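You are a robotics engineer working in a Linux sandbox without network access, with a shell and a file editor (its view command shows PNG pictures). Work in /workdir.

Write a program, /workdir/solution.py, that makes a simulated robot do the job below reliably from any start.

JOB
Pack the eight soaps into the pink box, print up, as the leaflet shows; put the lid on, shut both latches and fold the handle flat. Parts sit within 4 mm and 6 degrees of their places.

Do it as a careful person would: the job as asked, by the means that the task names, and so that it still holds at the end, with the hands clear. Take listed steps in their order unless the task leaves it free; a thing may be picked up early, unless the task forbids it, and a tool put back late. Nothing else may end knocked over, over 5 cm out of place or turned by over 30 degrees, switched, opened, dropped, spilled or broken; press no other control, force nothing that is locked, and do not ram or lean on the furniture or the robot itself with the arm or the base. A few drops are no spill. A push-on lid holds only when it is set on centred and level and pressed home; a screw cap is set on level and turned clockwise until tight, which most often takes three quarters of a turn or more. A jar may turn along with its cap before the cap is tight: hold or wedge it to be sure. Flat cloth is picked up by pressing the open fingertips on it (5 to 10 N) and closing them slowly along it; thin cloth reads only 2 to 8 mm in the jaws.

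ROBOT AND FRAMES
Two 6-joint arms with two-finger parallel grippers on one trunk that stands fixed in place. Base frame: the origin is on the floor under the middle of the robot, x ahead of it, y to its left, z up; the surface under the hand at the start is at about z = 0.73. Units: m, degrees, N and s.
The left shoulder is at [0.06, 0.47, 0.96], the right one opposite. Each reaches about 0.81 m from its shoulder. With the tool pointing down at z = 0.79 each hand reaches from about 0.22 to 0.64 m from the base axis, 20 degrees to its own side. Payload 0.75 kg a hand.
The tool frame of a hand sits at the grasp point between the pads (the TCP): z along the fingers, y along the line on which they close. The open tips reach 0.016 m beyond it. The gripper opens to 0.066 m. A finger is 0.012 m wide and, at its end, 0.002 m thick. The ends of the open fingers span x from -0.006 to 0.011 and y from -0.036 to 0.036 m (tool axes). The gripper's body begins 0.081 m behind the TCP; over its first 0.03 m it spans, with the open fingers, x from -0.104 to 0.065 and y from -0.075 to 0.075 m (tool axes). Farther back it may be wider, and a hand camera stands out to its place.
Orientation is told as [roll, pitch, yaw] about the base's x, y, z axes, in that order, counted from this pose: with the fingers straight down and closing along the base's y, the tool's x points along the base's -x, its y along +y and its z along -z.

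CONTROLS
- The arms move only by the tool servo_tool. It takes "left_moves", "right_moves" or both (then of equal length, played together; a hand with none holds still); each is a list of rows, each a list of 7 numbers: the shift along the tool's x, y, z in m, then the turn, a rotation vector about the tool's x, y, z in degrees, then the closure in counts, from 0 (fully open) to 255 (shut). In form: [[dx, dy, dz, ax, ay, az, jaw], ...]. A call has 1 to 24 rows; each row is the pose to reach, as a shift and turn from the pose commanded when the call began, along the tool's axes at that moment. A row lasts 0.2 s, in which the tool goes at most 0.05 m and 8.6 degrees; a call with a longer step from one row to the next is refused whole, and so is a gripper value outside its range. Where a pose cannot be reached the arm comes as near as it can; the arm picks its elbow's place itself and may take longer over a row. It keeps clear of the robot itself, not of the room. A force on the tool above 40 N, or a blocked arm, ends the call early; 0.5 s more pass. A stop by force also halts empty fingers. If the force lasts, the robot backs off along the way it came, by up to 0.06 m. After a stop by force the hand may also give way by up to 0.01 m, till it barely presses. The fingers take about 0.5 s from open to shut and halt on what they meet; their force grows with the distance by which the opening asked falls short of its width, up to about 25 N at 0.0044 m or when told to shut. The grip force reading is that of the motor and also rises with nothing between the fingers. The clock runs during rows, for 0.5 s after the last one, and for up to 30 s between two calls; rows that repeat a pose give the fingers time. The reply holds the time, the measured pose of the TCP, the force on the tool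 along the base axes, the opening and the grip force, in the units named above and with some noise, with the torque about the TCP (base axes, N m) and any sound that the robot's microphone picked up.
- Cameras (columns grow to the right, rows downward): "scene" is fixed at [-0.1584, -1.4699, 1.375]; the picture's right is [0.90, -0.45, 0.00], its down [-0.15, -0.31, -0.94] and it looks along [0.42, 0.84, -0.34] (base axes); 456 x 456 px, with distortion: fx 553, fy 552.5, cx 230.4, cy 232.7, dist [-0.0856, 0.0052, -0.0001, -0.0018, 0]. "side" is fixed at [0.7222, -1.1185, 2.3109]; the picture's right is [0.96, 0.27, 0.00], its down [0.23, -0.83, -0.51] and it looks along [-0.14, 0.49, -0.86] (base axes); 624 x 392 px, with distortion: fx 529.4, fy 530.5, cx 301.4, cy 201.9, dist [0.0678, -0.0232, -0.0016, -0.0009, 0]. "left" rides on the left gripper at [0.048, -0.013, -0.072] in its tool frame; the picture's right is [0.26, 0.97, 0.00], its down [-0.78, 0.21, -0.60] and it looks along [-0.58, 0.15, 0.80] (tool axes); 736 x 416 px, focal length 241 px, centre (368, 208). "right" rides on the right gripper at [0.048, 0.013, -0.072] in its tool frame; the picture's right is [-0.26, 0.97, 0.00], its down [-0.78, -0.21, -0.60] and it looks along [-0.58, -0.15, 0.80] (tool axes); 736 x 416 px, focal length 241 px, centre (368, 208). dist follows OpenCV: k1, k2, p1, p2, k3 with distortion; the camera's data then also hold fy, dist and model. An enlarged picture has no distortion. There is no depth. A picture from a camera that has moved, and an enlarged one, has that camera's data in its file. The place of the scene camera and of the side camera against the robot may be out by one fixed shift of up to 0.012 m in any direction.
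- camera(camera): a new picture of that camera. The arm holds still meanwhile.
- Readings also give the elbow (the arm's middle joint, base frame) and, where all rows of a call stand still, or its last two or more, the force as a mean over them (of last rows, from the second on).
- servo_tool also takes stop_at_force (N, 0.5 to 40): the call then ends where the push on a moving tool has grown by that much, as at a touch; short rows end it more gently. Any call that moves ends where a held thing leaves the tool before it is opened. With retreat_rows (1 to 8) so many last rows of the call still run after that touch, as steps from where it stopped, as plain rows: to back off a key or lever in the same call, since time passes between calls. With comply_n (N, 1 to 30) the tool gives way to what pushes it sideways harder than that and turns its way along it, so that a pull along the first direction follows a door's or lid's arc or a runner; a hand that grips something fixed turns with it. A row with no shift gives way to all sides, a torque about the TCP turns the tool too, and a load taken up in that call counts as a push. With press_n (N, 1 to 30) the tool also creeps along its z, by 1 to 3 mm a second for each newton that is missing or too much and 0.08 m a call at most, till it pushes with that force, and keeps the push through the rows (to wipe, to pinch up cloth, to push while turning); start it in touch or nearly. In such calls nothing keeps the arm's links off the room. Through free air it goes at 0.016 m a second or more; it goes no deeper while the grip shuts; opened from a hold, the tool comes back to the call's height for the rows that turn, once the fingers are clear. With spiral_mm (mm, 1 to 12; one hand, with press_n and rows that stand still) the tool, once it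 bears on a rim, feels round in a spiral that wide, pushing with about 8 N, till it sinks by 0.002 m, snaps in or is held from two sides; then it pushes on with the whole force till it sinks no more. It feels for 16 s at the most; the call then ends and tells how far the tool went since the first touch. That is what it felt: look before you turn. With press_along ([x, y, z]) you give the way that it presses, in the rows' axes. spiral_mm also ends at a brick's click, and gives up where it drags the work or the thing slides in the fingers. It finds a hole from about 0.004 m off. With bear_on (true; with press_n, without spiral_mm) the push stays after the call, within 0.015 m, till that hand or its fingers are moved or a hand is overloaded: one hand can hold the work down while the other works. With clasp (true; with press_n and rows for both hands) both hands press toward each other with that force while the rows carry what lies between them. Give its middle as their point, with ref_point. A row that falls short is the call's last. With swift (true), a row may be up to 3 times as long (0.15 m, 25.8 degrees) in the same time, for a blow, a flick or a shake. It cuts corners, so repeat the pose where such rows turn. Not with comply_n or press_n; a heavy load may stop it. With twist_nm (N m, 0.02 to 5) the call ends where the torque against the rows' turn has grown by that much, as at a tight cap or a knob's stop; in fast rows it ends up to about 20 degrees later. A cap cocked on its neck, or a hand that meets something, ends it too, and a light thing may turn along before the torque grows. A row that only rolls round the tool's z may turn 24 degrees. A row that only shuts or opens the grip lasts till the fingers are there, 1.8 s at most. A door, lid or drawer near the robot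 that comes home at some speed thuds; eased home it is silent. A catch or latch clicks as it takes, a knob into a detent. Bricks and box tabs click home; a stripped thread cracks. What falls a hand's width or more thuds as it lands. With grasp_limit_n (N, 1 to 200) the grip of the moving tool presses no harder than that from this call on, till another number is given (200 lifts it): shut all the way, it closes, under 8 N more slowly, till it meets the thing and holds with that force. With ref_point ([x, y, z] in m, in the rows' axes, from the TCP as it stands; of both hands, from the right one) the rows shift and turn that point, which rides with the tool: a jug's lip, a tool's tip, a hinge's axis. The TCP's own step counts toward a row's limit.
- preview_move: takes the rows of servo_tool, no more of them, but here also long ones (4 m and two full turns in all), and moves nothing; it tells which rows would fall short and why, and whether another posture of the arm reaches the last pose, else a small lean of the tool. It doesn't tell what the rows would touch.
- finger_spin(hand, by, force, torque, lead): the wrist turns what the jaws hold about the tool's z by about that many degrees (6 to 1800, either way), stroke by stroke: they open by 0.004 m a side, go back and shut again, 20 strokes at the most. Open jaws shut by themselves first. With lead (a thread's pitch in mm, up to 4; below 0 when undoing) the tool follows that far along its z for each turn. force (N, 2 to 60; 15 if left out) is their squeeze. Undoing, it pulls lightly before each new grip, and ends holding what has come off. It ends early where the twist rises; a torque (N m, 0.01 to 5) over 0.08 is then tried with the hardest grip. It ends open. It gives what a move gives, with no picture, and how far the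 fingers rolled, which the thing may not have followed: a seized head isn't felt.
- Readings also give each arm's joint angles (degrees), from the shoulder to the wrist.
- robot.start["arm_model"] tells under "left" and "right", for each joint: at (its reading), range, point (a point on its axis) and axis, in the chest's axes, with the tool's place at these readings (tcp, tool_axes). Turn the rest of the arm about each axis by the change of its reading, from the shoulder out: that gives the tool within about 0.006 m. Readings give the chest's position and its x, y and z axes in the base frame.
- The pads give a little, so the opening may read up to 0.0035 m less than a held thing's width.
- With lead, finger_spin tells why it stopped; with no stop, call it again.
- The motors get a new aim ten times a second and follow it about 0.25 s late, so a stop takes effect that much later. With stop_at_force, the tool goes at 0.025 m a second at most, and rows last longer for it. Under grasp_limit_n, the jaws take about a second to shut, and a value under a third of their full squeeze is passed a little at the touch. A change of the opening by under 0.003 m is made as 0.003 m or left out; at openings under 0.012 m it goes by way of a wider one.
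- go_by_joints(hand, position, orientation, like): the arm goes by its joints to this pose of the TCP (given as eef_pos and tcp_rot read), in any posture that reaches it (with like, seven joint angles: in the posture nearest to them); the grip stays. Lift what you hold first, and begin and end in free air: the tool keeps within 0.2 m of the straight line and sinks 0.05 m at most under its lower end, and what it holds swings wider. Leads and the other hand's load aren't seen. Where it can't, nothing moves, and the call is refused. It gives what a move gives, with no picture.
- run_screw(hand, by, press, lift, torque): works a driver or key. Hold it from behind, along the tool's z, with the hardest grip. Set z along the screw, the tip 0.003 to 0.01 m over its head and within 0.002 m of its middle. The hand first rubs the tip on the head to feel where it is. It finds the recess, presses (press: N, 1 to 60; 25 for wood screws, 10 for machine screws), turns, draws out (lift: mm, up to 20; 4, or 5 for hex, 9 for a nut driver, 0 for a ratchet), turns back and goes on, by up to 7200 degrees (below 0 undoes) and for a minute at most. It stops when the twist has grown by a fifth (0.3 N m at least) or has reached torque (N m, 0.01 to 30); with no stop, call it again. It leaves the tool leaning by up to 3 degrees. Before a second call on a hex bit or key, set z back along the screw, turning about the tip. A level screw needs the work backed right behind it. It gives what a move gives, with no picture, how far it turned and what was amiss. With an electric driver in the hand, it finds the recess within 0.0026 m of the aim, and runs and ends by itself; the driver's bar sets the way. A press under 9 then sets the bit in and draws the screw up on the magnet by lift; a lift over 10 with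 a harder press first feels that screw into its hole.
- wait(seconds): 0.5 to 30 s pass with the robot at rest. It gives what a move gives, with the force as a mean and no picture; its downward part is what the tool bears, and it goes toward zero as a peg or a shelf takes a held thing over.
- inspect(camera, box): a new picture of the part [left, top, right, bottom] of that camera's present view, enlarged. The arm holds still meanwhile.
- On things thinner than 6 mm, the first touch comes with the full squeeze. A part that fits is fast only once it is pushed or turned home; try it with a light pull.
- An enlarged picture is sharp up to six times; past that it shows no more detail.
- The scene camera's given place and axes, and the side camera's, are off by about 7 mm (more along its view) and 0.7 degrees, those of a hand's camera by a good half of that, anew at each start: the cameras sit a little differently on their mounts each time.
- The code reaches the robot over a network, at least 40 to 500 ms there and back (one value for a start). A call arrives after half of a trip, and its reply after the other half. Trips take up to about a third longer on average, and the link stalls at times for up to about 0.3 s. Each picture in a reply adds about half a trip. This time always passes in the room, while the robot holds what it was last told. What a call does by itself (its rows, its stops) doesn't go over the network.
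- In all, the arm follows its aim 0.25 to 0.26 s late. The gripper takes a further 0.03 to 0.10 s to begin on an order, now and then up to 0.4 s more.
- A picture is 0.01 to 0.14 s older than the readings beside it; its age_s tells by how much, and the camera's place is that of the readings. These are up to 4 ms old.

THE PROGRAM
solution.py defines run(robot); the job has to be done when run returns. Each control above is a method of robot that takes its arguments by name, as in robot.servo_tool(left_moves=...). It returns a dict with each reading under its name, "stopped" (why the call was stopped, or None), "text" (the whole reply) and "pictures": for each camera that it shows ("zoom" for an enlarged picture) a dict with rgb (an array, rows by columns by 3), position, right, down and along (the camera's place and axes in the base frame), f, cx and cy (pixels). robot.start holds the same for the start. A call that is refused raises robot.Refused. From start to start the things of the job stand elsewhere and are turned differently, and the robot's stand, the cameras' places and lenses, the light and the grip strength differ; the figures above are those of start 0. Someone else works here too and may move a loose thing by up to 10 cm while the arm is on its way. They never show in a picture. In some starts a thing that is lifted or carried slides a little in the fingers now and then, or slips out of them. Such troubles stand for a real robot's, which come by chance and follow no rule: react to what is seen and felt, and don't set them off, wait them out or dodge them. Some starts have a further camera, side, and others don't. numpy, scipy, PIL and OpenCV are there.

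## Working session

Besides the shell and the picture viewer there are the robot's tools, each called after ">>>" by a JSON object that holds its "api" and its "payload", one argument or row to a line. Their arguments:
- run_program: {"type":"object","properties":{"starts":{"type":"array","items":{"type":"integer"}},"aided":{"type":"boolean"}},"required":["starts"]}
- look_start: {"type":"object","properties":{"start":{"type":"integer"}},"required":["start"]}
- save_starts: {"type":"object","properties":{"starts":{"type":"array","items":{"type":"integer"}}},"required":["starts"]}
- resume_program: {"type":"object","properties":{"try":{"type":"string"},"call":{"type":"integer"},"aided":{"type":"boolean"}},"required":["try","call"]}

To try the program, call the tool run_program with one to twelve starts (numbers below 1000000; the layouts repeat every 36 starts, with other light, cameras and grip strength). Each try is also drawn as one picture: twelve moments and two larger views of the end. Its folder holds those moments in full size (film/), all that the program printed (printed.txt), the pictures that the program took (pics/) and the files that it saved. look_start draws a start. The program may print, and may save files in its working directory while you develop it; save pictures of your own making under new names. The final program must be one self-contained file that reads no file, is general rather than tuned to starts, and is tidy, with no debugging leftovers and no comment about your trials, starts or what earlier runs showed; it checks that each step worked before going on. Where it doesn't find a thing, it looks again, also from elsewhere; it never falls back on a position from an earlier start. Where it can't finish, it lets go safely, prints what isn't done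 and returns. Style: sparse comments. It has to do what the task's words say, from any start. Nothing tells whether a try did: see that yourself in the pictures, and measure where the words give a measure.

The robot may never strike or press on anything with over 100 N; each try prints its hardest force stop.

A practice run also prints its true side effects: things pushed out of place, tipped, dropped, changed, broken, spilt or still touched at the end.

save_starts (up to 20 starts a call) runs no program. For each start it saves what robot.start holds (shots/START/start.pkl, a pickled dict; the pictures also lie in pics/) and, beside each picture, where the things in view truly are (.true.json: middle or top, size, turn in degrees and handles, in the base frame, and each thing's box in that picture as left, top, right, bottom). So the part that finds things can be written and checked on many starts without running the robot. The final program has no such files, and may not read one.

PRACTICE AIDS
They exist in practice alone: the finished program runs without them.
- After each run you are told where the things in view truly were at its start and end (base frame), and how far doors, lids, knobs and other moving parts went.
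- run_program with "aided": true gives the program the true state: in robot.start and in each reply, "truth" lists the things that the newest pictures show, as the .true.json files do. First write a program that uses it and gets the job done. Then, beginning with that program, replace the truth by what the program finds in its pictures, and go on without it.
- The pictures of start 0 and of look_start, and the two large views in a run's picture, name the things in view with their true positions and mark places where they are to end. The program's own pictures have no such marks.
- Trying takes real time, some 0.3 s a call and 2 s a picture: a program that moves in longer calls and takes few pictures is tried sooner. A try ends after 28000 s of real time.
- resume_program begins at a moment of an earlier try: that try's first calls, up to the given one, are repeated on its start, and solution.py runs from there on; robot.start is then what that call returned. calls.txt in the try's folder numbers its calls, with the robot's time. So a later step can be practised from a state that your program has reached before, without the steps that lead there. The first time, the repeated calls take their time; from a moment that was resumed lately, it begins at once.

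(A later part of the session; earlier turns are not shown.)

```bash
cd /workdir && cat dev/src/g_look.py dev/src/c_world.py
```

```text
# ---------------------------------------------------------------- looking

EDGES = {'box': box_edges, 'lid': lid_edges, 'closed': closed_edges}
# What a thing looks like from above: its colour, its half sizes and their height in its frame.
TOPS = {'box': ('box', RIM_OUT[:2], 0.14), 'lid': ('lid', LID_OUT[:2], 0.013), 'closed': ('lid', LID_OUT[:2], 0.152),
        **{kind: (kind, size[:2] / 2, 0) for kind, size in SOAP.items()}}
FACE = {kind: grid(np.linspace(-0.42, 0.42, 6) * size[0], np.linspace(-0.4, 0.4, 3) * size[1], [0])
        for kind, size in SOAP.items()}
FACE['box'], FACE['lid'] = outline_points(RIM_OUT, BOX_HEIGHT, 5, 3, 1)[0], outline_points(LID_OUT, 0.013, 5, 3, 1)[0]
LEAST_PART = {'box': 0.2, 'lid': 0.4, 'red': 0.4, 'green': 0.4, 'cream': 0.4}
CLEAR_RAY = (0, -0.47, 1)
PARKED = {'left': flat(0.3, 0.42, -10, 1.04) @ DOWN, 'right': flat(0.3, -0.55, 0, 1.04) @ DOWN}
SQUARE = {'left': [-15, -35], 'right': [15, 35]}
LOOKOUTS = (('left', 0.27, 0.22), ('left', 0.42, 0.2), ('left', 0.58, 0.2), ('right', 0.3, -0.15), ('right', 0.47, -0.1),
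            ('right', 0.64, -0.2), ('right', 0.6, -0.6), ('right', 0.45, -0.65), ('right', 0.3, -0.62))


class Scene:
    """The things on the table and the means to keep track of them."""

    def __init__(self, robot):
        self.robot, self.estimate = robot, Estimate()
        self.arms = {hand: Arm(robot, hand, self.estimate) for hand in HANDS}
        self.box, self.lid, self.leaflet, self.platform = map(self.estimate.new_thing, ('box', 'lid', 'leaflet', 'platform'))
        self.soaps = [self.estimate.new_thing(kind) for kind in ['red'] * 4 + ['green', 'cream'] * 2]
        self.things, self.pose = [self.box, self.lid, *self.soaps], self.estimate.pose
        self.front, self.busy, self.surveyed, self.patches = 1.0, None, False, []

    def held(self):
        return [arm.held for arm in self.arms.values() if arm.held]

    def loose(self):
        return [thing for thing in self.things if thing not in self.held() and not thing.packed]

    def over_box(self, point):
        return outline_distance(apply(inv(self.pose(self.box)), [point]), RIM_IN)[0] < 0

    def layout(self, *leave_out):
        layout = {thing: self.pose(thing) for thing in self.loose() if thing.found}
        if self.lid.packed:
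            layout[self.lid] = up(LID_SEAT) @ self.pose(self.box)
        layout[self.leaflet] = (self.pose(self.leaflet) if self.leaflet.found else flat(0.6, 0.16, 0)) @ LEANING
        return without({**layout, self.platform: np.eye(4)}, *leave_out)

    def shape(self, thing):
        return 'closed' if thing is self.box and self.lid.packed else thing.kind

    def take(self, hand):
        """The arm to work with, once the other is out of its way."""
        if self.busy != hand:
            other = self.arms['left' if hand == 'right' else 'right']
            other.travel(PARKED[other.hand], self.layout())
        self.busy = hand
        return self.arms[hand]

    def viewpoint(self, arm, point, distance, yaws=None, tilts=(-10, 3, 15, 28, 40), ray=CLEAR_RAY):
        away = point - SHOULDER[arm.hand]
        yaws = np.arctan2(away[1], away[0]) / DEG + np.array([0, 25, -25]) if yaws is None else yaws
        for more, tilt, yaw in itertools.product((0, 0.05, 0.1, 0.16), tilts, yaws):
            T = turn('z', yaw) @ turn('y', -tilt) @ DOWN
            T[:3, 3] = point - apply(T @ arm.mount, [unit(np.array(ray)) * (distance + more)])[0]
            q, points = arm.joints_for(T), apply(T, arm.points())
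            if min(joint_margin(q), q[2] - 15) > 2 and gaps(self.layout(), points).min() > 0.02:
                return T
        raise Setback(f'the {arm.hand} arm has no place to look from')

    def look_at(self, arm, point, distance, *choices):
        arm.travel(self.viewpoint(arm, np.asarray(point), distance, *choices), self.layout())
        return self.observe(arm)

    def calibrate(self, arm):
        """Finds the camera's seat from the fingers in its picture, and its white balance from the table."""
        fits, nominal = [], camera_mount(arm.hand)
        for opening in (0.042, OPEN, 0.05, 0.034, OPEN):
            arm.fingers(opening)
            view = arm.picture()
            sighting = see_fingers(view, nominal, arm.gap)
            if sighting and sighting.match > 0.7:
                fits.append(to_twist(inv(sighting.T @ nominal)))
            agreeing = [fit for fit in fits if norm((fit - fits[-1])[:3]) < 0.001]
            if len(agreeing) > 1 and opening == OPEN:
                arm.mount = nominal @ from_twist(np.mean(agreeing, 0))
                view.hide_fingers(arm.mount, arm.gap)
                colours, seen = view.rectify(view.rgb, inv(arm.tool @ arm.mount) @ flat(0.52, -0.22, 0), (125, 45), 0.01)
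                colours = colours[seen > 0] + 1
                grey = np.median(colours / colours.mean(1, keepdims=True), 0)
                arm.balance = arm.balance / grey
                return
        raise Setback(f'the {arm.hand} camera does not show its fingers clearly')

    def camera(self, view):
        return self.estimate.tool(view.hand, view.q, view.load) @ view.mount

    def visible(self, view, thing):
        """The part of a thing's upper face that this picture should show well."""
        camera, points = self.camera(view), apply(self.pose(thing), FACE[thing.kind])
        local, rays = apply(inv(camera), points), camera[:3, 3] - points
        shown = ((sample(view.free, view.project(local)) > 0.99) & (local[:, 2] > 0.02)
                 & (unit(rays)[:, 2] > (0.55 if thing.kind in SOAP else 0.42)) & (norm(rays) < (0.5 if thing.kind in SOAP else 0.65)))
        if thing.packed:
            above = [other for other in self.soaps if other.packed and other.known and other.z > thing.z + 0.02
                     and norm((self.pose(other) - self.pose(thing))[:2, 3]) < 0.045]
            line = points[:, None] + rays[:, None] * np.linspace(0, 1, 25)[:, None]
            shown &= (wall_gap(apply(inv(self.pose(self.box)), line)) > 0) & (not above)
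        return shown.mean()

    def box_moved(self, before):
        """Moves what is packed along with the box, whose two ends look alike."""
        if (inv(before) @ self.pose(self.box))[0, 0] < 0:
            self.estimate.x[self.box.slots[2]] += 180
        for soap in self.soaps:
            if soap.packed:
                self.estimate.put(soap, self.pose(self.box) @ inv(before) @ self.pose(soap), doubt=(0.005, 0.005, 2))

    def accept(self, view, thing, sighting):
        """Takes in a sighting of a thing: where it was, level at a new place, or propped up on something."""
        estimate, before, seen = self.estimate, self.pose(thing), self.camera(view) @ sighting.T
        if not (thing.known and thing.lean is None and estimate.update(thing, view, sighting)):
            saved = estimate.x.copy(), estimate.P.copy(), thing.lean
            estimate.put(thing, seen)
            if not estimate.update(thing, view, sighting):
                propped = 5 < tilt_of(seen) < 50 or (abs(seen[2, 3] - thing.z) > 0.012 and tilt_of(seen) < 50)
                if not (propped and thing.kind in SOAP and sighting.match > 0.75 and sighting.seen > 0.6):
                    estimate.x, estimate.P, thing.lean = saved
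                    return False
                thing.lean = inv(self.pose(thing)) @ seen
            if thing is self.box:
                self.box_moved(before)
        thing.found = thing.known = True
        view.sightings[thing] = sighting
        return True

    def refresh(self, view, thing):
        T = inv(self.camera(view)) @ self.pose(thing)
        if thing.kind in SOAP:
            sighting = see_soap(view, thing.kind, T) or see_soap(view, thing.kind, T, 0.026, np.arange(-24, 25, 6))
        else:
            sighting = follow_outline(view, T, EDGES[self.shape(thing)])
        return bool(sighting) and self.accept(view, thing, sighting)

    def glance(self, arm, thing, T):
        """Looks at a thing from T, and from a little aside if glare or the fingers hide it there."""
        for aside in T @ pose([(0, 0, 0), (0.03, 0, -0.04), (0.02, 0.035, -0.075), (0.02, -0.035, -0.075)]):
            room = gaps(self.layout(), apply(np.stack([aside, T]), arm.points())).min(1)
            if joint_margin(arm.joints_for(aside)) > -3 and room[0] >= min(room[1], 0.015):
                arm.travel(aside, self.layout())
                if abs(arm.gap - arm.opening) > 0.004 and not arm.held:
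                    arm.fingers(arm.opening)
                view = self.observe(arm)
                if thing in view.sightings or self.refresh(view, thing):
                    return view
        thing.known = False
        raise Setback(f'the {thing.name} is not where it was')

    def scan(self, view, things, z):
        """Searches a picture at this height for things of one kind that aren't where they were thought to be."""
        kind, shape, before = things[0].kind, self.shape(things[0]), self.camera(view)
        colour, half, top = TOPS[shape]
        blobs = find_blobs(view, before, colour, half, z + top, *((6, 0.012) if kind in SOAP else (2, 0.03)))
        self.patches += [(score, kind, (x, y)) for x, y, _, score in blobs if score > 0.3]
        for x, y, yaw, _ in sorted(blobs, key=lambda blob: norm(blob[:2] - before[:2, 3]) * (kind in SOAP)):
            T = inv(before) @ flat(x, y, yaw, z)
            if kind in SOAP:
                sighting = see_soap(view, kind, T, 0.014, np.add.outer([0, 180], [-12, -6, 0, 6, 12]).ravel())
            else:
                sighting = see_outline(view, T, EDGES[shape], (24, 16, 12, 8, 6, 4, 3, 3))
            if not sighting or sighting.seen < 0.5 or norm(sighting.T[:3, 3]) > 0.65:
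                continue
            place = (self.camera(view) @ sighting.T)[:3, 3]
            if things[0].packed and not self.over_box(place):
                continue
            away = {thing: norm((self.pose(thing)[:3, 3] - place) * [1, 1, 2 * thing.packed]) for thing in things}
            options = ([thing for thing in things if thing.known and away[thing] < 0.045]
                       or [thing for thing in things if not thing.known])
            if options and min(options, key=away.get) not in view.sightings:
                self.accept(view, min(options, key=away.get), sighting)

    def observe(self, arm):
        """Takes a picture and brings all that it shows up to date."""
        view = arm.picture()
        view.hide_fingers(arm.mount, arm.gap)
        view.sightings, view.grasp = {}, None
        if arm.held:
            kind, T = arm.held.kind, inv(arm.mount) @ arm.grasp
            if kind in SOAP:
                sighting = see_soap(view, kind, T, 0.01) or see_soap(view, kind, T @ shift(z=-0.008), 0.03)
            else:
                sighting = see_nearest(view, T, lid_edges)
                if sighting:
                    # Only the long edges show, so the lid is taken to hang from the same spot of its handle.
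                    pinch = apply(inv(arm.mount), [[TIP[0, 3], 0, 0.002]])
                    sighting.T = sighting.T @ shift((apply(inv(sighting.T), pinch) - apply(inv(T), pinch))[0, 0])
            if sighting:
                arm.grasp = view.grasp = arm.mount @ sighting.T
            view.hide(apply(inv(arm.mount) @ arm.grasp, BODY[kind]), 5)
        self.check(view, [self.box])
        if not self.lid.packed:
            self.check(view, [soap for soap in self.soaps if soap.packed and self.box.known])
            free = view.free.copy()
            if self.box.known:
                view.hide(apply(inv(self.camera(view)) @ self.pose(self.box), BODY['box']), 2)
            self.check(view, [thing for thing in self.loose() if thing is not self.box])
            view.free = free
        return view

    def check(self, view, things):
        for thing in things:
            if thing.known:
                self.estimate.loosen(thing, (0.0001, 0.0001, 0.03))
                part = 0.5 if self.shape(thing) == 'closed' else self.visible(view, thing)
                if part > LEAST_PART[thing.kind] and not self.refresh(view, thing) and not thing.packed:
                    thing.known = part < (0.6 if thing is self.box else 0.9)
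        for lost in {thing.kind: thing for thing in things if not thing.known}.values():
            for rise in (0, 0.03, -0.03) if lost.packed else (0,):
                if not lost.known:
                    self.scan(view, [thing for thing in things if thing.kind == lost.kind], lost.z + rise)

    def find_leaflet(self, view):
        """The foot of the leaflet is where a wide bright sheet begins behind the bare table."""
        best, cell = (0.2, None), 0.005
        for yaw in np.arange(-12, 13, 2):
            T = flat(0.68, 0.16, yaw)
            bright, seen = view.rectify(colour_map(view, 'leaflet'), inv(self.camera(view)) @ T, (151, 81), cell)
            kernel = np.pad(np.ones((84, 5), np.float32), ((0, 0), (5, 0)), constant_values=-1)
            kernel = np.pad(kernel, ((6, 6), (0, 0)))
            kernel[:6, 5:] = kernel[-6:, 5:] = -1
            score = cv2.filter2D((bright - 0.5) * seen, -1, kernel / 420, borderType=cv2.BORDER_CONSTANT)
            _, top, _, (column, row) = cv2.minMaxLoc(score)
            best = max(best, (top, T @ shift((column - 40.5) * cell, (row - 75) * cell)), key=lambda item: item[0])
        if best[1] is not None and best[0] > 0.4:
            self.estimate.put(self.leaflet, best[1])
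            self.leaflet.found = True

    def look_round(self, thing, place, sides=3):
        """Looks for a thing of this kind at a place from one side after the other, since glare can hide it."""
        point = np.array([*place, thing.table_z + TOPS[self.shape(thing)][2]])
        hands = sorted(HANDS, key=lambda hand: norm(SHOULDER[hand] - point) - 0.1 * (hand == self.busy))
        missing = [other for other in self.things if other.kind == thing.kind and not other.known]
        for hand, tilts in [(hands[0], (0, 12, 25, 40)), (hands[0], (38, 25)), (hands[1], (10, 25, 40))][:sides]:
            try:
                T = self.viewpoint(self.arms[hand], point, 0.27 if thing.kind in SOAP else 0.33, None, tilts)
            except Setback:
                continue
            self.take(hand).travel(T, self.layout())
            self.observe(self.arms[hand])
            if any(other.known for other in missing):
                return

    def unexplained(self, kinds, visited):
        """Patches of colour, best first, that lie at no known thing and have not been visited."""
        known = {thing: T for thing, T in self.layout().items() if thing.known or thing is self.leaflet}
        return [(kind, place) for _, kind, place in sorted(self.patches, reverse=True)
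                if kind in kinds and 0.18 < place[0] < 0.75 and all(norm(np.subtract(place, other)) > 0.06 for other in visited)
                and gaps(known, np.array([[*place, TABLE + 0.02]])).min() > 0.012]

    def search(self, things):
        """Looks for these things where they last were, at patches of their colour, and from all round."""
        for thing in things:
            if thing.found and not thing.known:
                self.look_round(thing, self.pose(thing)[:2, 3], 1)
        lookouts, visited = list(itertools.product((False, True), LOOKOUTS)), []
        while missing := {thing.kind: thing for thing in things if not thing.known}:
            patches = self.unexplained(missing, visited)
            if patches and len(visited) < 3 + (2 * len(LOOKOUTS) - len(lookouts)) // 2:
                kind, place = patches[0]
                visited.append(place)
                self.look_round(missing[kind], place)
            elif lookouts:
                again, (hand, x, y) = lookouts.pop(0)
                self.look_at(self.take(hand), (x + 0.06 * again, y, TABLE + 0.03), 0.36, None if again else SQUARE[hand])
            else:
                raise Setback('not found: ' + ', '.join(thing.name for thing in missing.values()))
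        if all(thing.known for thing in self.loose()):
            self.patches = []

    def survey(self):
        """Finds everything; seeing things from several postures also tells the arms' errors."""
        for hand, point in (('right', (0.42, -0.27, 0.82)), ('left', (0.42, 0.14, 0.78))):
            arm = self.take(hand)
            arm.travel(self.viewpoint(arm, np.array(point), 0.38), self.layout())
            self.calibrate(arm)
            self.observe(arm)
            if hand == 'right':
                self.search([self.box])
                arm = self.take(hand)
                for yaw in (-25, 60):
                    self.look_at(arm, self.pose(self.box)[:3, 3] + [0, 0, BOX_HEIGHT], 0.25, [yaw, 20])
                self.look_at(arm, (0.48, -0.6, TABLE), 0.4)
        self.look_at(arm, (0.27, 0.22, TABLE + 0.03), 0.36, SQUARE['left'])
        self.look_at(arm, (0.38, 0.0, TABLE + 0.03), 0.36, [-50])
        for point, yaws in (((0.58, 0.18), [-15, 0]), ((0.66, 0.1), [-25])):
            if not self.leaflet.found:
                self.find_leaflet(self.look_at(arm, (*point, TABLE + 0.03), 0.36, yaws))
        self.search(self.loose())
        self.front = min(apply(self.pose(thing), prism_points(*PRISMS[thing.kind][0]))[:, 0].min() for thing in self.loose())
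        self.surveyed = True


# ---------------------------------------------------------------- where things and hands truly are

# An arm's errors: joint offsets, sag under gravity, the tool's and the shoulder's seat, and a
# part that wanders with the posture.
ERROR_SPREAD = np.r_[1.5, 2, 2, 3, 3, 3.5, 0.15, 0.3, 1.5, 1.5,
                     spread(0.003, 1), spread(0.004, 0.4), spread(0.0007, 0.15)]
ERRORS = len(ERROR_SPREAD)


def true_tool(hand, q, error, load):
    bent = q + error[..., :6]
    bent[..., 1:5] += error[..., 6:10] * (gravity_torques(hand, q, load) + [10, -4, 0, 0])
    seat = pose(SHOULDER[hand]) @ from_twist(error[..., 16:22]) @ pose(-SHOULDER[hand])
    return seat @ forward(hand, bent) @ from_twist(error[..., 10:16] + error[..., 22:])


class Thing:
    def __init__(self, kind, slots):
        self.kind, self.name, self.slots = kind, NAMES[kind], slots
        self.z = self.table_z = TABLE + (SOAP[kind][2] if kind in SOAP else 0)
        self.lean = self.slot = None
        self.found = self.known = self.packed = False


class Estimate:
    """A Kalman filter over both arms' errors and the place (x, y, yaw) of each thing."""

    def __init__(self):
        self.x, self.P = np.zeros(2 * ERRORS), np.diag(np.tile(ERROR_SPREAD, 2) ** 2)
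        self.slots = {hand: np.arange(ERRORS) + i * ERRORS for i, hand in enumerate(HANDS)}
        self.last_joints = {hand: np.zeros(6) for hand in HANDS}

    def new_thing(self, kind):
        self.x, self.P = np.pad(self.x, (0, 3)), np.pad(self.P, (0, 3))
        return Thing(kind, np.arange(len(self.x) - 3, len(self.x)))

    def put(self, thing, T, z=None, doubt=(0.1, 0.1, 30)):
        self.x[thing.slots] = T[0, 3], T[1, 3], yaw_of(T)
        self.P[thing.slots] = self.P[:, thing.slots] = 0
        self.loosen(thing, doubt)
        thing.z, thing.lean = z or thing.z, None

    def loosen(self, thing, doubt):
        self.P[thing.slots, thing.slots] += np.square(doubt)

    def pose(self, thing):
        level = flat(*self.x[thing.slots], thing.z)
        return level if thing.lean is None else level @ thing.lean

    def tool(self, hand, q, load):
        return true_tool(hand, q, self.x[self.slots[hand]], load)

    def joints(self, hand, T, load):
        """The joint readings at which the tool truly is at T."""
        aim = T
        for _ in range(4):
            q = joints(hand, aim)
            q[..., 2] = np.maximum(q[..., 2], 1)
            aim = forward(hand, q) @ inv(self.tool(hand, q, load)) @ T
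        return joints(hand, aim)

    def follow(self, hand, q):
        kept = np.exp(-norm((q - self.last_joints[hand]) / [40, 40, 40, 80, 80, 120]))
        slots = self.slots[hand][-6:]
        self.x[slots] *= kept
        self.P[slots] *= kept
        self.P[:, slots] *= kept
        self.P[slots, slots] += (1 - kept ** 2) * ERROR_SPREAD[-6:] ** 2
        self.last_joints[hand] = q

    def doubt_arm(self, hand, doubt):
        slots = self.slots[hand][-6:]
        self.P[slots, slots] += doubt ** 2

    def update(self, thing, view, sighting, limit=35):
        """Takes in a sighting; False if it doesn't fit the thing lying level where it was."""
        slots = np.r_[self.slots[view.hand], thing.slots]
        carry = adjoint(sighting.T)
        noise = (np.linalg.inv(sighting.information + np.diag(spread(0.1, 30) ** -2))
                 + carry * spread(0.0004, 0.4 if thing.kind in SOAP else 0.1) ** 2 @ carry.T)
        x, step = self.x, 1e-5
        for _ in range(4):
            trial = x[slots] + step * np.eye(len(slots) + 1)[:, 1:]
            camera = true_tool(view.hand, view.q, trial[:, :ERRORS], view.load) @ view.mount
            miss = to_twist(sighting.T @ inv(flat(*trial[:, ERRORS:].T, thing.z)) @ camera)
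            H = (miss[0] - miss[1:]).T / step
            news = miss[0] + H @ (x - self.x)[slots]
            shared = self.P[:, slots] @ H.T
            trust = np.linalg.inv(H @ shared[slots] + noise)
            x = self.x + shared @ trust @ news
        self.surprise = news @ trust @ news  # DEBUG
        if news @ trust @ news > limit:
            return False
        self.x, self.P = x, self.P - shared @ trust @ shared.T
        self.P = (self.P + self.P.T) / 2
        return True
```

```bash
cd /workdir && cat dev/src/e_arm.py dev/src/f_plan.py
```

```text
# ---------------------------------------------------------------- moving an arm

# How far each joint's command has to lead it, going up and going down, and how much that varies.
LEAD = np.array([[0.2, 1.6, 0.5, 0.1, 0.2, 0.4], [-0.2, -0.6, -0.4, -0.5, -0.3, -0.1]])
LEAD_RANGE = np.array([1.1, 1.5, 1.3, 1.5, 1.0, 1.3])


class Setback(Exception):
    """A step didn't work, or found things changed."""


def camera_mount(hand):
    side = 1 if hand == 'right' else -1
    axes = [[-0.256 * side, 0.9667, 0], [-0.7758, -0.2054 * side, -0.5966], [-0.5768, -0.1528 * side, 0.8025]]
    return pose((0.0483, 0.0129 * side, -0.0722), Rotation.from_matrix(np.transpose(axes)).as_matrix())


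def camera_place(picture):
    return pose(picture['position'], np.c_[picture['right'], picture['down'], picture['along']])


class Arm:
    def __init__(self, robot, hand, estimate):
        self.robot, self.hand, self.estimate = robot, hand, estimate
        self.mount, self.balance = camera_mount(hand), 1.0
        self.held, self.grasp, self.opening, self.clicked = None, None, OPEN, False
        self.lead, self.adrift = LEAD.copy(), False
        self.read(robot.start)
        self.command, self.learnt_at, self.given_mount = self.q, self.q, camera_mount(hand)
        self.given_mount[:, 3] = (inv(forward(hand, self.q)) @ camera_place(robot.start['pictures'][hand]))[:, 3]

    @property
    def load(self):
        return MASS[self.held.kind] if self.held else 0.0

    @property
    def tool(self):
        return self.estimate.tool(self.hand, self.q, self.load)

    @property
    def pressed(self):
        return norm(self.force) > 15

    def joints_for(self, T):
        return self.estimate.joints(self.hand, T, self.load)

    def points(self):
        own = gripper_points(self.gap)
        return np.vstack([own, apply(self.grasp, BODY[self.held.kind])]) if self.held else own

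    def read(self, reply):
        R = Rotation.from_euler('xyz', reply[self.hand + '_tcp_rot'], degrees=True).as_matrix()
        self.q = joints(self.hand, pose(reply[self.hand + '_eef_pos'], R @ DOWN[:3, :3]))
        self.gap, self.posture = reply[self.hand + '_finger_gap'], reply[self.hand + '_joint angles']
        self.force = np.array(reply[self.hand + '_contact_force'])
        self.clicked |= 'click' in reply.get('text', '')
        self.adrift |= 'out of reach' in reply.get('text', '')

    def play(self, commands, **options):
        """Runs through these commanded joint angles, one a row."""
        jaw = float(np.clip(255 * (1 - self.opening / OPEN), 0, 255))
        for first in range(0, len(commands), 24):
            part = np.array(commands[first:first + 24])
            steps = to_twist(inv(forward(self.hand, self.command)) @ forward(self.hand, part)) / spread(1, 1)
            reply = self.robot.servo_tool(**{self.hand + '_moves': [[*map(float, s), jaw] for s in steps]}, **options)
            self.read(reply)
            self.command = part[-1]
            if reply['stopped'] or np.abs(self.command - self.q).max() > 25:
                self.command = self.q
                raise Setback(f'the {self.hand} arm was stopped')

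    def take_bearings(self):
        """Rows count from the commanded pose, which is no longer known once a row has fallen short."""
        T = forward(self.hand, self.q)
        angles = Rotation.from_matrix((T @ DOWN)[:3, :3]).as_euler('xyz', degrees=True)
        self.command, self.adrift = self.q, False
        self.read(self.robot.go_by_joints(hand=self.hand, position=T[:3, 3].tolist(), orientation=angles.tolist(),
                                          like=list(self.posture)))

    def rows(self, corners, step, dwell=False):
        """Rows through these joint angles that ease in and out of each."""
        rows, corners = [], np.clip(corners, JOINT_LOW + [0, 1, 0, 0, 0, 0], JOINT_HIGH + 2)
        for a, b in zip([self.command, *corners], corners):
            for n in itertools.count(1):
                parts = np.linspace(0, 1, n + 1)
                way = a + np.outer(0.3 * parts + 0.35 * (1 - np.cos(np.pi * parts)), b - a)
                T = forward(self.hand, way)
                moves = to_twist(inv(T[:-1]) @ T[1:])
                if norm(moves[:, :3]).max() < step and norm(moves[:, 3:]).max() < min(8, 250 * step) * DEG:
                    break
            rows += list(way[1:]) + [b] * dwell
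        return rows + [b] * (not dwell)

    def go(self, way, step=0.02, learn=True, dwell=False):
        """Moves through these joint readings, leading each joint by what its friction takes."""
        way, commands = [self.q, *way], [self.command]
        for a, b in zip(way, way[1:]):
            lead = np.where(np.abs(b - a) > 0.06, np.where(b > a, *self.lead), commands[-1] - b)
            commands.append(b + lead)
        self.play(self.rows(commands[1:], step, dwell))
        if learn and not (self.pressed or self.adrift):
            change = way[-1] - way[-2]
            correction = 0.8 * (self.command - self.q - np.where(change > 0, *self.lead))
            used = np.array([change > 0.06, change < -0.06])
            # Far from where they were learnt, both leads of a joint are off alike.
            self.lead += correction * (used | (used.any(0) & (np.abs(self.q - self.learnt_at).max() > 12)))
            self.lead, self.learnt_at = np.clip(self.lead, LEAD - LEAD_RANGE, LEAD + LEAD_RANGE), self.q

    def press(self, T, force):
        """Moves to a pose on a surface, bearing down on it with this force."""
        q = self.joints_for(T)
        extra = force * bearing_down(self.hand, q)
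        rising = np.where(np.abs(q - self.q) > 1, q > self.q, extra > 0)
        self.play(self.rows([q + extra + np.where(rising, *self.lead)], 0.01))

    def line(self, *targets, step=0.02, learn=False):
        """Moves straight to each of these true poses in turn."""
        way = []
        for a, b in zip([self.tool, *targets], targets):
            count = int(norm(a[:3, 3] - b[:3, 3]) / 0.04) + 1
            way += list(self.joints_for(between(a, b, np.arange(1, count + 1) / count)))
        if joint_margin(np.array(way)).min() < -3:
            raise Setback(f'the {self.hand} arm cannot reach')
        self.go(way, step, learn)

    def miss(self, T, point=TIP):
        """How far this point of the tool is from where it would be at T, in base axes."""
        return (self.tool @ point)[:3, 3] - (T @ point)[:3, 3]

    def settle(self, T, point=TIP, across=0.0008, upright=0.003, tries=6):
        """Brings a point of the tool onto its place; the other joints make up for the sticky shoulder."""
        for _ in range(tries):
            miss, turned = self.miss(T, point), norm(to_twist(inv(T) @ self.tool)[3:]) / DEG
            if norm(miss[:2]) < across and abs(miss[2]) < upright and turned < 1.2:
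                return True
            if self.pressed:
                break
            wanted = self.joints_for(T)
            at = self.estimate.tool(self.hand, wanted + np.eye(7)[:, 1:] * 0.01, self.load) @ point
            J = np.c_[at[1:, :3, 3] - at[0, :3, 3], to_twist(inv(at[0]) @ at[1:])[:, 3:]].T / 0.01
            J /= np.array([across, across, upright, *[1.2 * DEG] * 3])[:, None]
            error, best = self.q - wanted, None
            for free in itertools.product((False, True), repeat=6):
                free, left = np.array(free), error.copy()
                if free.any():
                    left[free] = -np.linalg.lstsq(J[:, free], J[:, ~free] @ error[~free], rcond=None)[0]
                scatter = norm(J.T) * [0.05, 0.25, 0.12, 0.15, 0.12, 0.15] * free
                cost = norm(J @ left) ** 2 + norm(scatter) ** 2
                if best is None or cost < best[0]:
                    best = cost, wanted + left
            if np.abs(best[1] - self.q).max() <= 0.06:
                break
            self.go([best[1]])
        return norm(self.miss(T, point)[:2]) < 2 * across

    def raised(self, q, height):
        T = shift(z=height) @ forward(self.hand, q)
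        wrist = T[:3, 3] - HAND * T[:3, 2] - SHOULDER[self.hand]
        room = np.sqrt(0.595 ** 2 - wrist[2] ** 2)
        T[:2, 3] -= unit(wrist[:2]) * max(norm(wrist[:2]) - room, 0)
        return np.clip(joints(self.hand, T), JOINT_LOW, JOINT_HIGH) if height else q

    def travel(self, T, layout):
        """Goes to T by the lowest way that clears the things of the layout."""
        goal, points, best = self.joints_for(T), self.points(), None
        if joint_margin(goal) < -3:
            raise Setback(f'the {self.hand} arm cannot reach')
        for up, down in sorted(itertools.product((0, 0.03, 0.06, 0.1, 0.14, 0.19, 0.25), repeat=2), key=sum):
            corners = [self.q, self.raised(self.q, up), self.raised(goal, down), goal]
            way = np.vstack([np.linspace(a, b, int(np.abs(b - a).max() / 2.5) + 2) for a, b in zip(corners, corners[1:])])
            tools = self.estimate.tool(self.hand, way, self.load)
            clouds = apply(tools, points)
            room = np.c_[gaps(layout, clouds), clouds[..., 2].min(1) - TABLE]
            need = 0.025
            for end in (0, -1):
                away = norm(clouds - clouds[end])[:, ::8].max(1) - np.abs(tools[:, 2, 3] - tools[end, 2, 3])
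                need = np.minimum(need, room[end] - 0.002 + 0.3 * np.maximum(away - 0.03, 0)[:, None])
            slack = (room - need).min()
            if best is None or slack > best[0]:
                best = slack, [b for a, b in zip(corners, corners[1:]) if b is not a]
            if slack >= 0:
                break
        if best[0] < -0.02:
            raise Setback(f'the {self.hand} arm finds no clear way')
        if self.adrift:
            self.take_bearings()
        self.go(best[1], 0.03 if self.held else 0.045, dwell=True)

    def fingers(self, opening, **options):
        self.opening = opening
        self.play([self.command] * 3, **options)

    def picture(self):
        for _ in range(3):
            before = self.tool
            picture = self.robot.camera(camera=self.hand)['pictures'][self.hand]
            self.q = joints(self.hand, camera_place(picture) @ inv(self.given_mount))
            if (np.abs(to_twist(inv(before) @ self.tool)) < spread(0.0007, 0.2)).all():
                break
        view = View(picture, self.balance)
        view.hand, view.q, view.load, view.mount = self.hand, self.q, self.load, self.mount
        self.estimate.follow(self.hand, self.q)
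        return view


# ---------------------------------------------------------------- making room and bringing things into reach

HOVER = shift(0, 0, 0.045)
WORK_Y = (-0.86, 0.4)
EFFORT = {'red': 3, 'green': 3, 'cream': 3, 'lid': 4, 'box': 7, 'leaflet': np.inf, 'platform': np.inf}
ELBOW_ROOM = {'box': 0.018, 'lid': 0.008, 'leaflet': 0.01, 'platform': 0.004, **dict.fromkeys(SOAP, 0.003)}


class Hold:
    """A way to take hold of a thing: to carry it, to drag it by its top, or to slide it by its rim."""

    def __init__(self, how, hand, grip, cost, opening=OPEN, last_grip=None):
        self.how, self.hand, self.grip, self.cost, self.opening = how, hand, grip, cost, opening
        self.points, self.last_grip = gripper_points(opening), grip if last_grip is None else last_grip

    def grips(self, count):
        return between(self.grip, self.last_grip, np.linspace(0, 1, count))


class Move:
    def __init__(self, thing, hold, goal, cost, blockers, volume):
        self.thing, self.hold, self.goal, self.cost = thing, hold, goal, cost
        self.blockers, self.volume = blockers, volume


def either_way(how, hands, grips, opening=OPEN):
    return [Hold(how, hand, turn('z', flip) @ grip, cost, opening)
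            for hand in hands for grip, cost in grips for flip in (0, 180)]


SOAP_HOLDS = either_way('carry', HANDS, [(grip_pose(tilt, offset, 0.017), 1 + tilt / 60 - 20 * offset)
                                         for tilt, offset in ((0, 0), (15, 0), (30, 0), (40, -0.012))])
LID_HOLDS = either_way('carry', ['right'], [(shift(z=0.055) @ grip_pose(tilt, 0, 0.016), 1 + tilt / 30)
                                            for tilt in (0, 12, 25)], 0.04)
BOX_HOLDS = either_way('slide', ['right'], [(shift(x, y, BOX_HEIGHT) @ grip_pose(tilt, 0, 0.014), 1 + tilt / 40 + 5 * abs(x))
                                            for x in (-0.06, 0, 0.06) for y in (-0.09, 0.09) for tilt in (0, 20)], 0.045)


def drag_holds(T):
    """Fingertips on a soap's top. For a far one they lean and take its near end, then straighten on the way."""
    holds = []
    for hand, aside in itertools.product(HANDS, (0, -25, 25)):
        away = unit(apply(inv(T), [SHOULDER[hand]])[0] * [-1, -1, 0])
        heading = turn('z', np.arctan2(away[1], away[0]) / DEG + aside)
        # Leaning by over 42 degrees, the tips only hold with their broad side.
        for tilt, nearer, roll in ((-10, 0, 0), (15, 0, 0), (30, 0, 0), (37, 0.02, 0), (41, 0.05, 0), (48, 0.05, 90)):
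            spot = pose(np.clip(-nearer * away, [-0.028, -0.003, 0], [0.028, 0.003, 0])) @ heading @ shift(-0.004)
            first, last = spot @ turn('y', -np.array([tilt, min(tilt, 22)])) @ DOWN @ turn('z', roll) @ inv(TIP)
            holds.append(Hold('drag', hand, first, 2.5 + (abs(tilt) + roll / 2) / 60 + abs(aside) / 100, 0 if roll else 0.02, last))
    return holds


class Planner:
    def __init__(self, estimate, layout, front, failures=()):
        self.estimate, self.layout, self.front, self.failures = estimate, layout, front, failures

    def holds(self, thing):
        if thing.kind in SOAP:
            return SOAP_HOLDS + drag_holds(self.layout[thing])
        return LID_HOLDS if thing.kind == 'lid' else BOX_HOLDS

    def reach_cost(self, hand, tools, lowest):
        """For each row of tool poses: nothing if well within reach, endless if not all are reached."""
        cost = np.full(len(tools), np.inf)
        near = (joints(hand, tools)[..., 2] > -6).all(1)
        if near.any():
            q = self.estimate.joints(hand, tools[near], 0.2)
            margin = np.min([joint_margin(q) - 2, q[..., 1] - lowest, q[..., 2] - 15], (0, 2))
            smooth = (np.ptp(q[..., 3:], axis=1) < 170).all(1) | (tools.shape[1] < 3)
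            cost[near] = np.where((margin > 0) & smooth, 0.5 * ramp(-margin, -15, 0), np.inf)
        for T in self.failures:
            cost += 1.5 * (norm(tools[:, 0] - T).max(1) < 0.2) * (norm(tools[:, 0, :3, 3] - T[:3, 3]) < 0.015)
        return cost

    def holding(self, hold, ways, others):
        """Cost and things in the way of the gripper, for each row of the thing's poses."""
        tools = ways @ hold.grips(ways.shape[1])
        if hold.how == 'carry':
            tools = np.concatenate([tools, HOVER @ tools], 1)
        cost = self.reach_cost(hold.hand, tools, 13 if hold.how == 'drag' else 10)
        fine, blocked = np.isfinite(cost), np.zeros((len(ways), len(others)), bool)
        if fine.any():
            points = apply(tools[fine, :ways.shape[1]], hold.points).reshape(fine.sum(), -1, 3)
            room = gaps(others, points)
            blocked[fine] = room < [ELBOW_ROOM[thing.kind] for thing in others]
            cost[fine] += 0.5 * ramp(-room.min(1), -0.015, 0)
        return cost, blocked

    def gripping(self, places, holds, others, fixed=()):
        """Cost of, things in the way of, and choice of the best of these holds at each place."""
        costs, blocks = zip(*(self.holding(hold, places[:, None], others) for hold in holds))
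        costs = np.array(costs) + np.array([[hold.cost] for hold in holds])
        best = (costs + self.effort(np.array(blocks), others, fixed)).argmin(0)
        each = np.arange(len(places))
        return costs[best, each], np.array(blocks)[best, each], best

    @staticmethod
    def effort(blocked, others, fixed):
        return np.where(blocked, [np.inf if thing in fixed else EFFORT[thing.kind] for thing in others], 0).sum(-1)

    def places(self, thing, xs, ys, yaws):
        places = flat(*grid(xs, ys, yaws).T, thing.table_z)
        a, b = PRISMS[thing.kind][0][:2]
        feet = apply(places, grid([-a, a], [-b, b], [0]) * 0.75)
        return places[(feet[..., 0].min(1) > self.front) & (feet[..., 1].min(1) > WORK_Y[0])
                      & (feet[..., 1].max(1) < WORK_Y[1])]

    def moves(self, thing, holds, goals, cost=0.0, blocked=False, fixed=()):
        """The best moves to any of these goals, one for each set of things in the way."""
        here, others, body = self.layout[thing], without(self.layout, thing), SPACE[thing.kind]
        if not len(goals):
            return []
        room = gaps(others, apply(goals, body))
        cost = cost + 0.6 * ramp(-room.min(1), -0.03, -0.01) + norm(goals[:, :2, 3] - here[:2, 3])
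        blocked = blocked | (room < 0.01)
        usable = np.isfinite(cost + self.effort(blocked, others, fixed))
        goals, cost, blocked, found, swept = goals[usable], cost[usable], blocked[usable], {}, None
        for hold in holds if len(goals) else []:
            start_cost, start_blocked = self.holding(hold, here[None, None], others)
            if not np.isfinite(start_cost + self.effort(start_blocked, others, fixed))[0]:
                continue
            if hold.how == 'carry':
                ways, in_way = goals[:, None], blocked | start_blocked
            else:
                if swept is None:
                    swept = np.stack([between(here, goal, np.linspace(0, 1, 9)) for goal in goals])
                    room = np.min([gaps(others, apply(swept[:, i], body)) for i in range(1, 9)], 0)
                    brushed = room < np.minimum(0.008, gaps(others, apply(here, body)) - 0.001)
                ways, in_way = swept[:, ::2], blocked | brushed
            way_cost, way_blocked = self.holding(hold, ways, others)
            in_way = in_way | way_blocked
            total = cost + hold.cost + start_cost + way_cost + self.effort(in_way, others, fixed)
            if hold.how == 'drag':
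                total += np.where(np.abs(wrap(yaw_of(goals) - yaw_of(here))) < 1, 0, np.inf)
            for i in np.argsort(total)[:60]:
                blockers = tuple(itertools.compress(others, in_way[i]))
                if total[i] < (found[blockers].cost if blockers in found else np.inf):
                    way = np.stack([here, goals[i]]) if hold.how == 'carry' else swept[i]
                    volume = np.concatenate([apply(way @ hold.grips(len(way)), hold.points), apply(way, body)], 1)
                    found[blockers] = Move(thing, hold, goals[i], total[i], blockers, volume.reshape(-1, 3))
        return sorted(found.values(), key=lambda move: move.cost)

    def nearby(self, thing):
        x, y, yaw = *self.layout[thing][:2, 3], yaw_of(self.layout[thing])
        steps = np.array([-0.2, -0.16, -0.125, -0.095, -0.07, -0.045, -0.02, 0, 0.02, 0.045, 0.07, 0.1, 0.14, 0.2])
        if thing.kind in SOAP:
            return self.places(thing, x + steps[:-3], y + steps, [yaw])
        return self.places(thing, x + steps[1:-2:2], y + steps[1::2], yaw + np.array([0, -25, 25, -60, 60]))

    def clearing(self, thing, pending=()):
        """Moves that take a thing out of the way of the pending moves, to where it can be taken again."""
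        goals, others = self.nearby(thing), without(self.layout, thing)
        if thing.kind in SOAP:
            spread_out = self.places(thing, np.arange(0.27, 0.6, 0.04), np.arange(-0.75, 0.4, 0.04), [0, 90])
            goals = np.concatenate([goals, spread_out])
        for move in (move for move in pending if move.thing is not thing):
            volume = move.volume[move.volume[:, 2] < thing.table_z + PRISMS[thing.kind][-1][-1] + 0.03]
            volume = np.unique(np.round(volume / 0.008), axis=0) * 0.008
            if len(goals) and len(volume):
                goals = goals[gaps({thing: np.eye(4)}, apply(inv(goals), volume))[:, 0] > 0.018]
        if not len(goals):
            return []
        later = {**others, **{move.thing: move.goal for move in pending if move.thing.kind == 'box'}}
        fixed = [move.thing for move in pending if move.thing.kind != 'box' or len(pending) > 1]
        if thing.kind == 'box':
            return self.moves(thing, BOX_HOLDS, goals, fixed=fixed)
        cost, blocked, _ = self.gripping(goals, SOAP_HOLDS if thing.kind in SOAP else LID_HOLDS, later, fixed)
        cost += self.effort(blocked, later, fixed + [other for other in later if other.kind == 'box'])
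        return self.moves(thing, self.holds(thing), goals, cost - 1, fixed=fixed)

    def first_step(self, moves, pending=()):
        """The best of these moves if its way is free, else a move that helps to free it."""
        for move in moves[:4 if not pending else 2]:
            if not move.blockers:
                return move
            for blocker in move.blockers if len(pending) < 3 else ():
                step = self.first_step(self.clearing(blocker, (*pending, move)), (*pending, move))
                if step:
                    return step
        return None

    def taking(self, thing, holds, fixed):
        """The move, without a goal, of picking a thing up where it lies."""
        here, others = self.layout[thing], without(self.layout, thing)
        cost, blocked, choice = self.gripping(here[None], holds, others, fixed)
        cost, hold = (cost + self.effort(blocked, others, fixed))[0] - 1, holds[choice[0]]
        blockers = tuple(itertools.compress(others, blocked[0]))
        return [Move(thing, hold, None, cost, blockers, apply(here @ hold.grip, hold.points))] if cost < np.inf else []

    def toward_pick(self, soaps, holds, fixed):
        """The next move toward picking up one of these soaps with one of these holds."""
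        moves = [move for soap in soaps for move in self.taking(soap, holds, fixed)]
        if all(move.blockers for move in moves):
            for soap in soaps:
                others = without(self.layout, soap)
                goals = np.concatenate([self.nearby(soap), self.places(
                    soap, np.arange(0.27, 0.47, 0.02), np.arange(-0.12, 0.13, 0.02), np.arange(0, 360, 30))])
                cost, blocked, _ = self.gripping(goals, holds, others, fixed)
                moves += self.moves(soap, self.holds(soap), goals, cost - 1, blocked, fixed)
                if not self.taking(soap, SOAP_HOLDS, list(others)):
                    for move in self.clearing(soap):
                        move.cost += 1.5
                        moves += [move] if move.hold.how == 'drag' and not set(move.blockers) & set(fixed) else []
        return self.first_step(sorted(moves, key=lambda move: move.cost))

    def stranded(self, soap, box, place):
        """Whether the box, standing at this place, would keep both arms from a soap."""
        fixed = {thing: T for thing, T in self.layout.items() if thing is soap or EFFORT[thing.kind] == np.inf}
        then, now = (Planner(self.estimate, {**fixed, box: T}, self.front) for T in (place, self.layout[box]))
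        if then.taking(soap, SOAP_HOLDS, [box]):
            return False
        return bool(now.taking(soap, SOAP_HOLDS, [box])) or all(move.blockers for move in then.clearing(soap))

    def toward_box_place(self, box, goals, cost):
        """The next move toward having the box at the best of these places."""
        moves = self.moves(box, BOX_HOLDS, goals, cost)[:4]
        for move in moves:
            stranded = tuple(thing for thing in self.layout if thing.kind in SOAP and thing not in move.blockers
                             and self.stranded(thing, box, move.goal))
            move.blockers, move.cost = stranded + move.blockers, move.cost + 5 * len(stranded)
        return self.first_step(sorted(moves, key=lambda move: move.cost))
```

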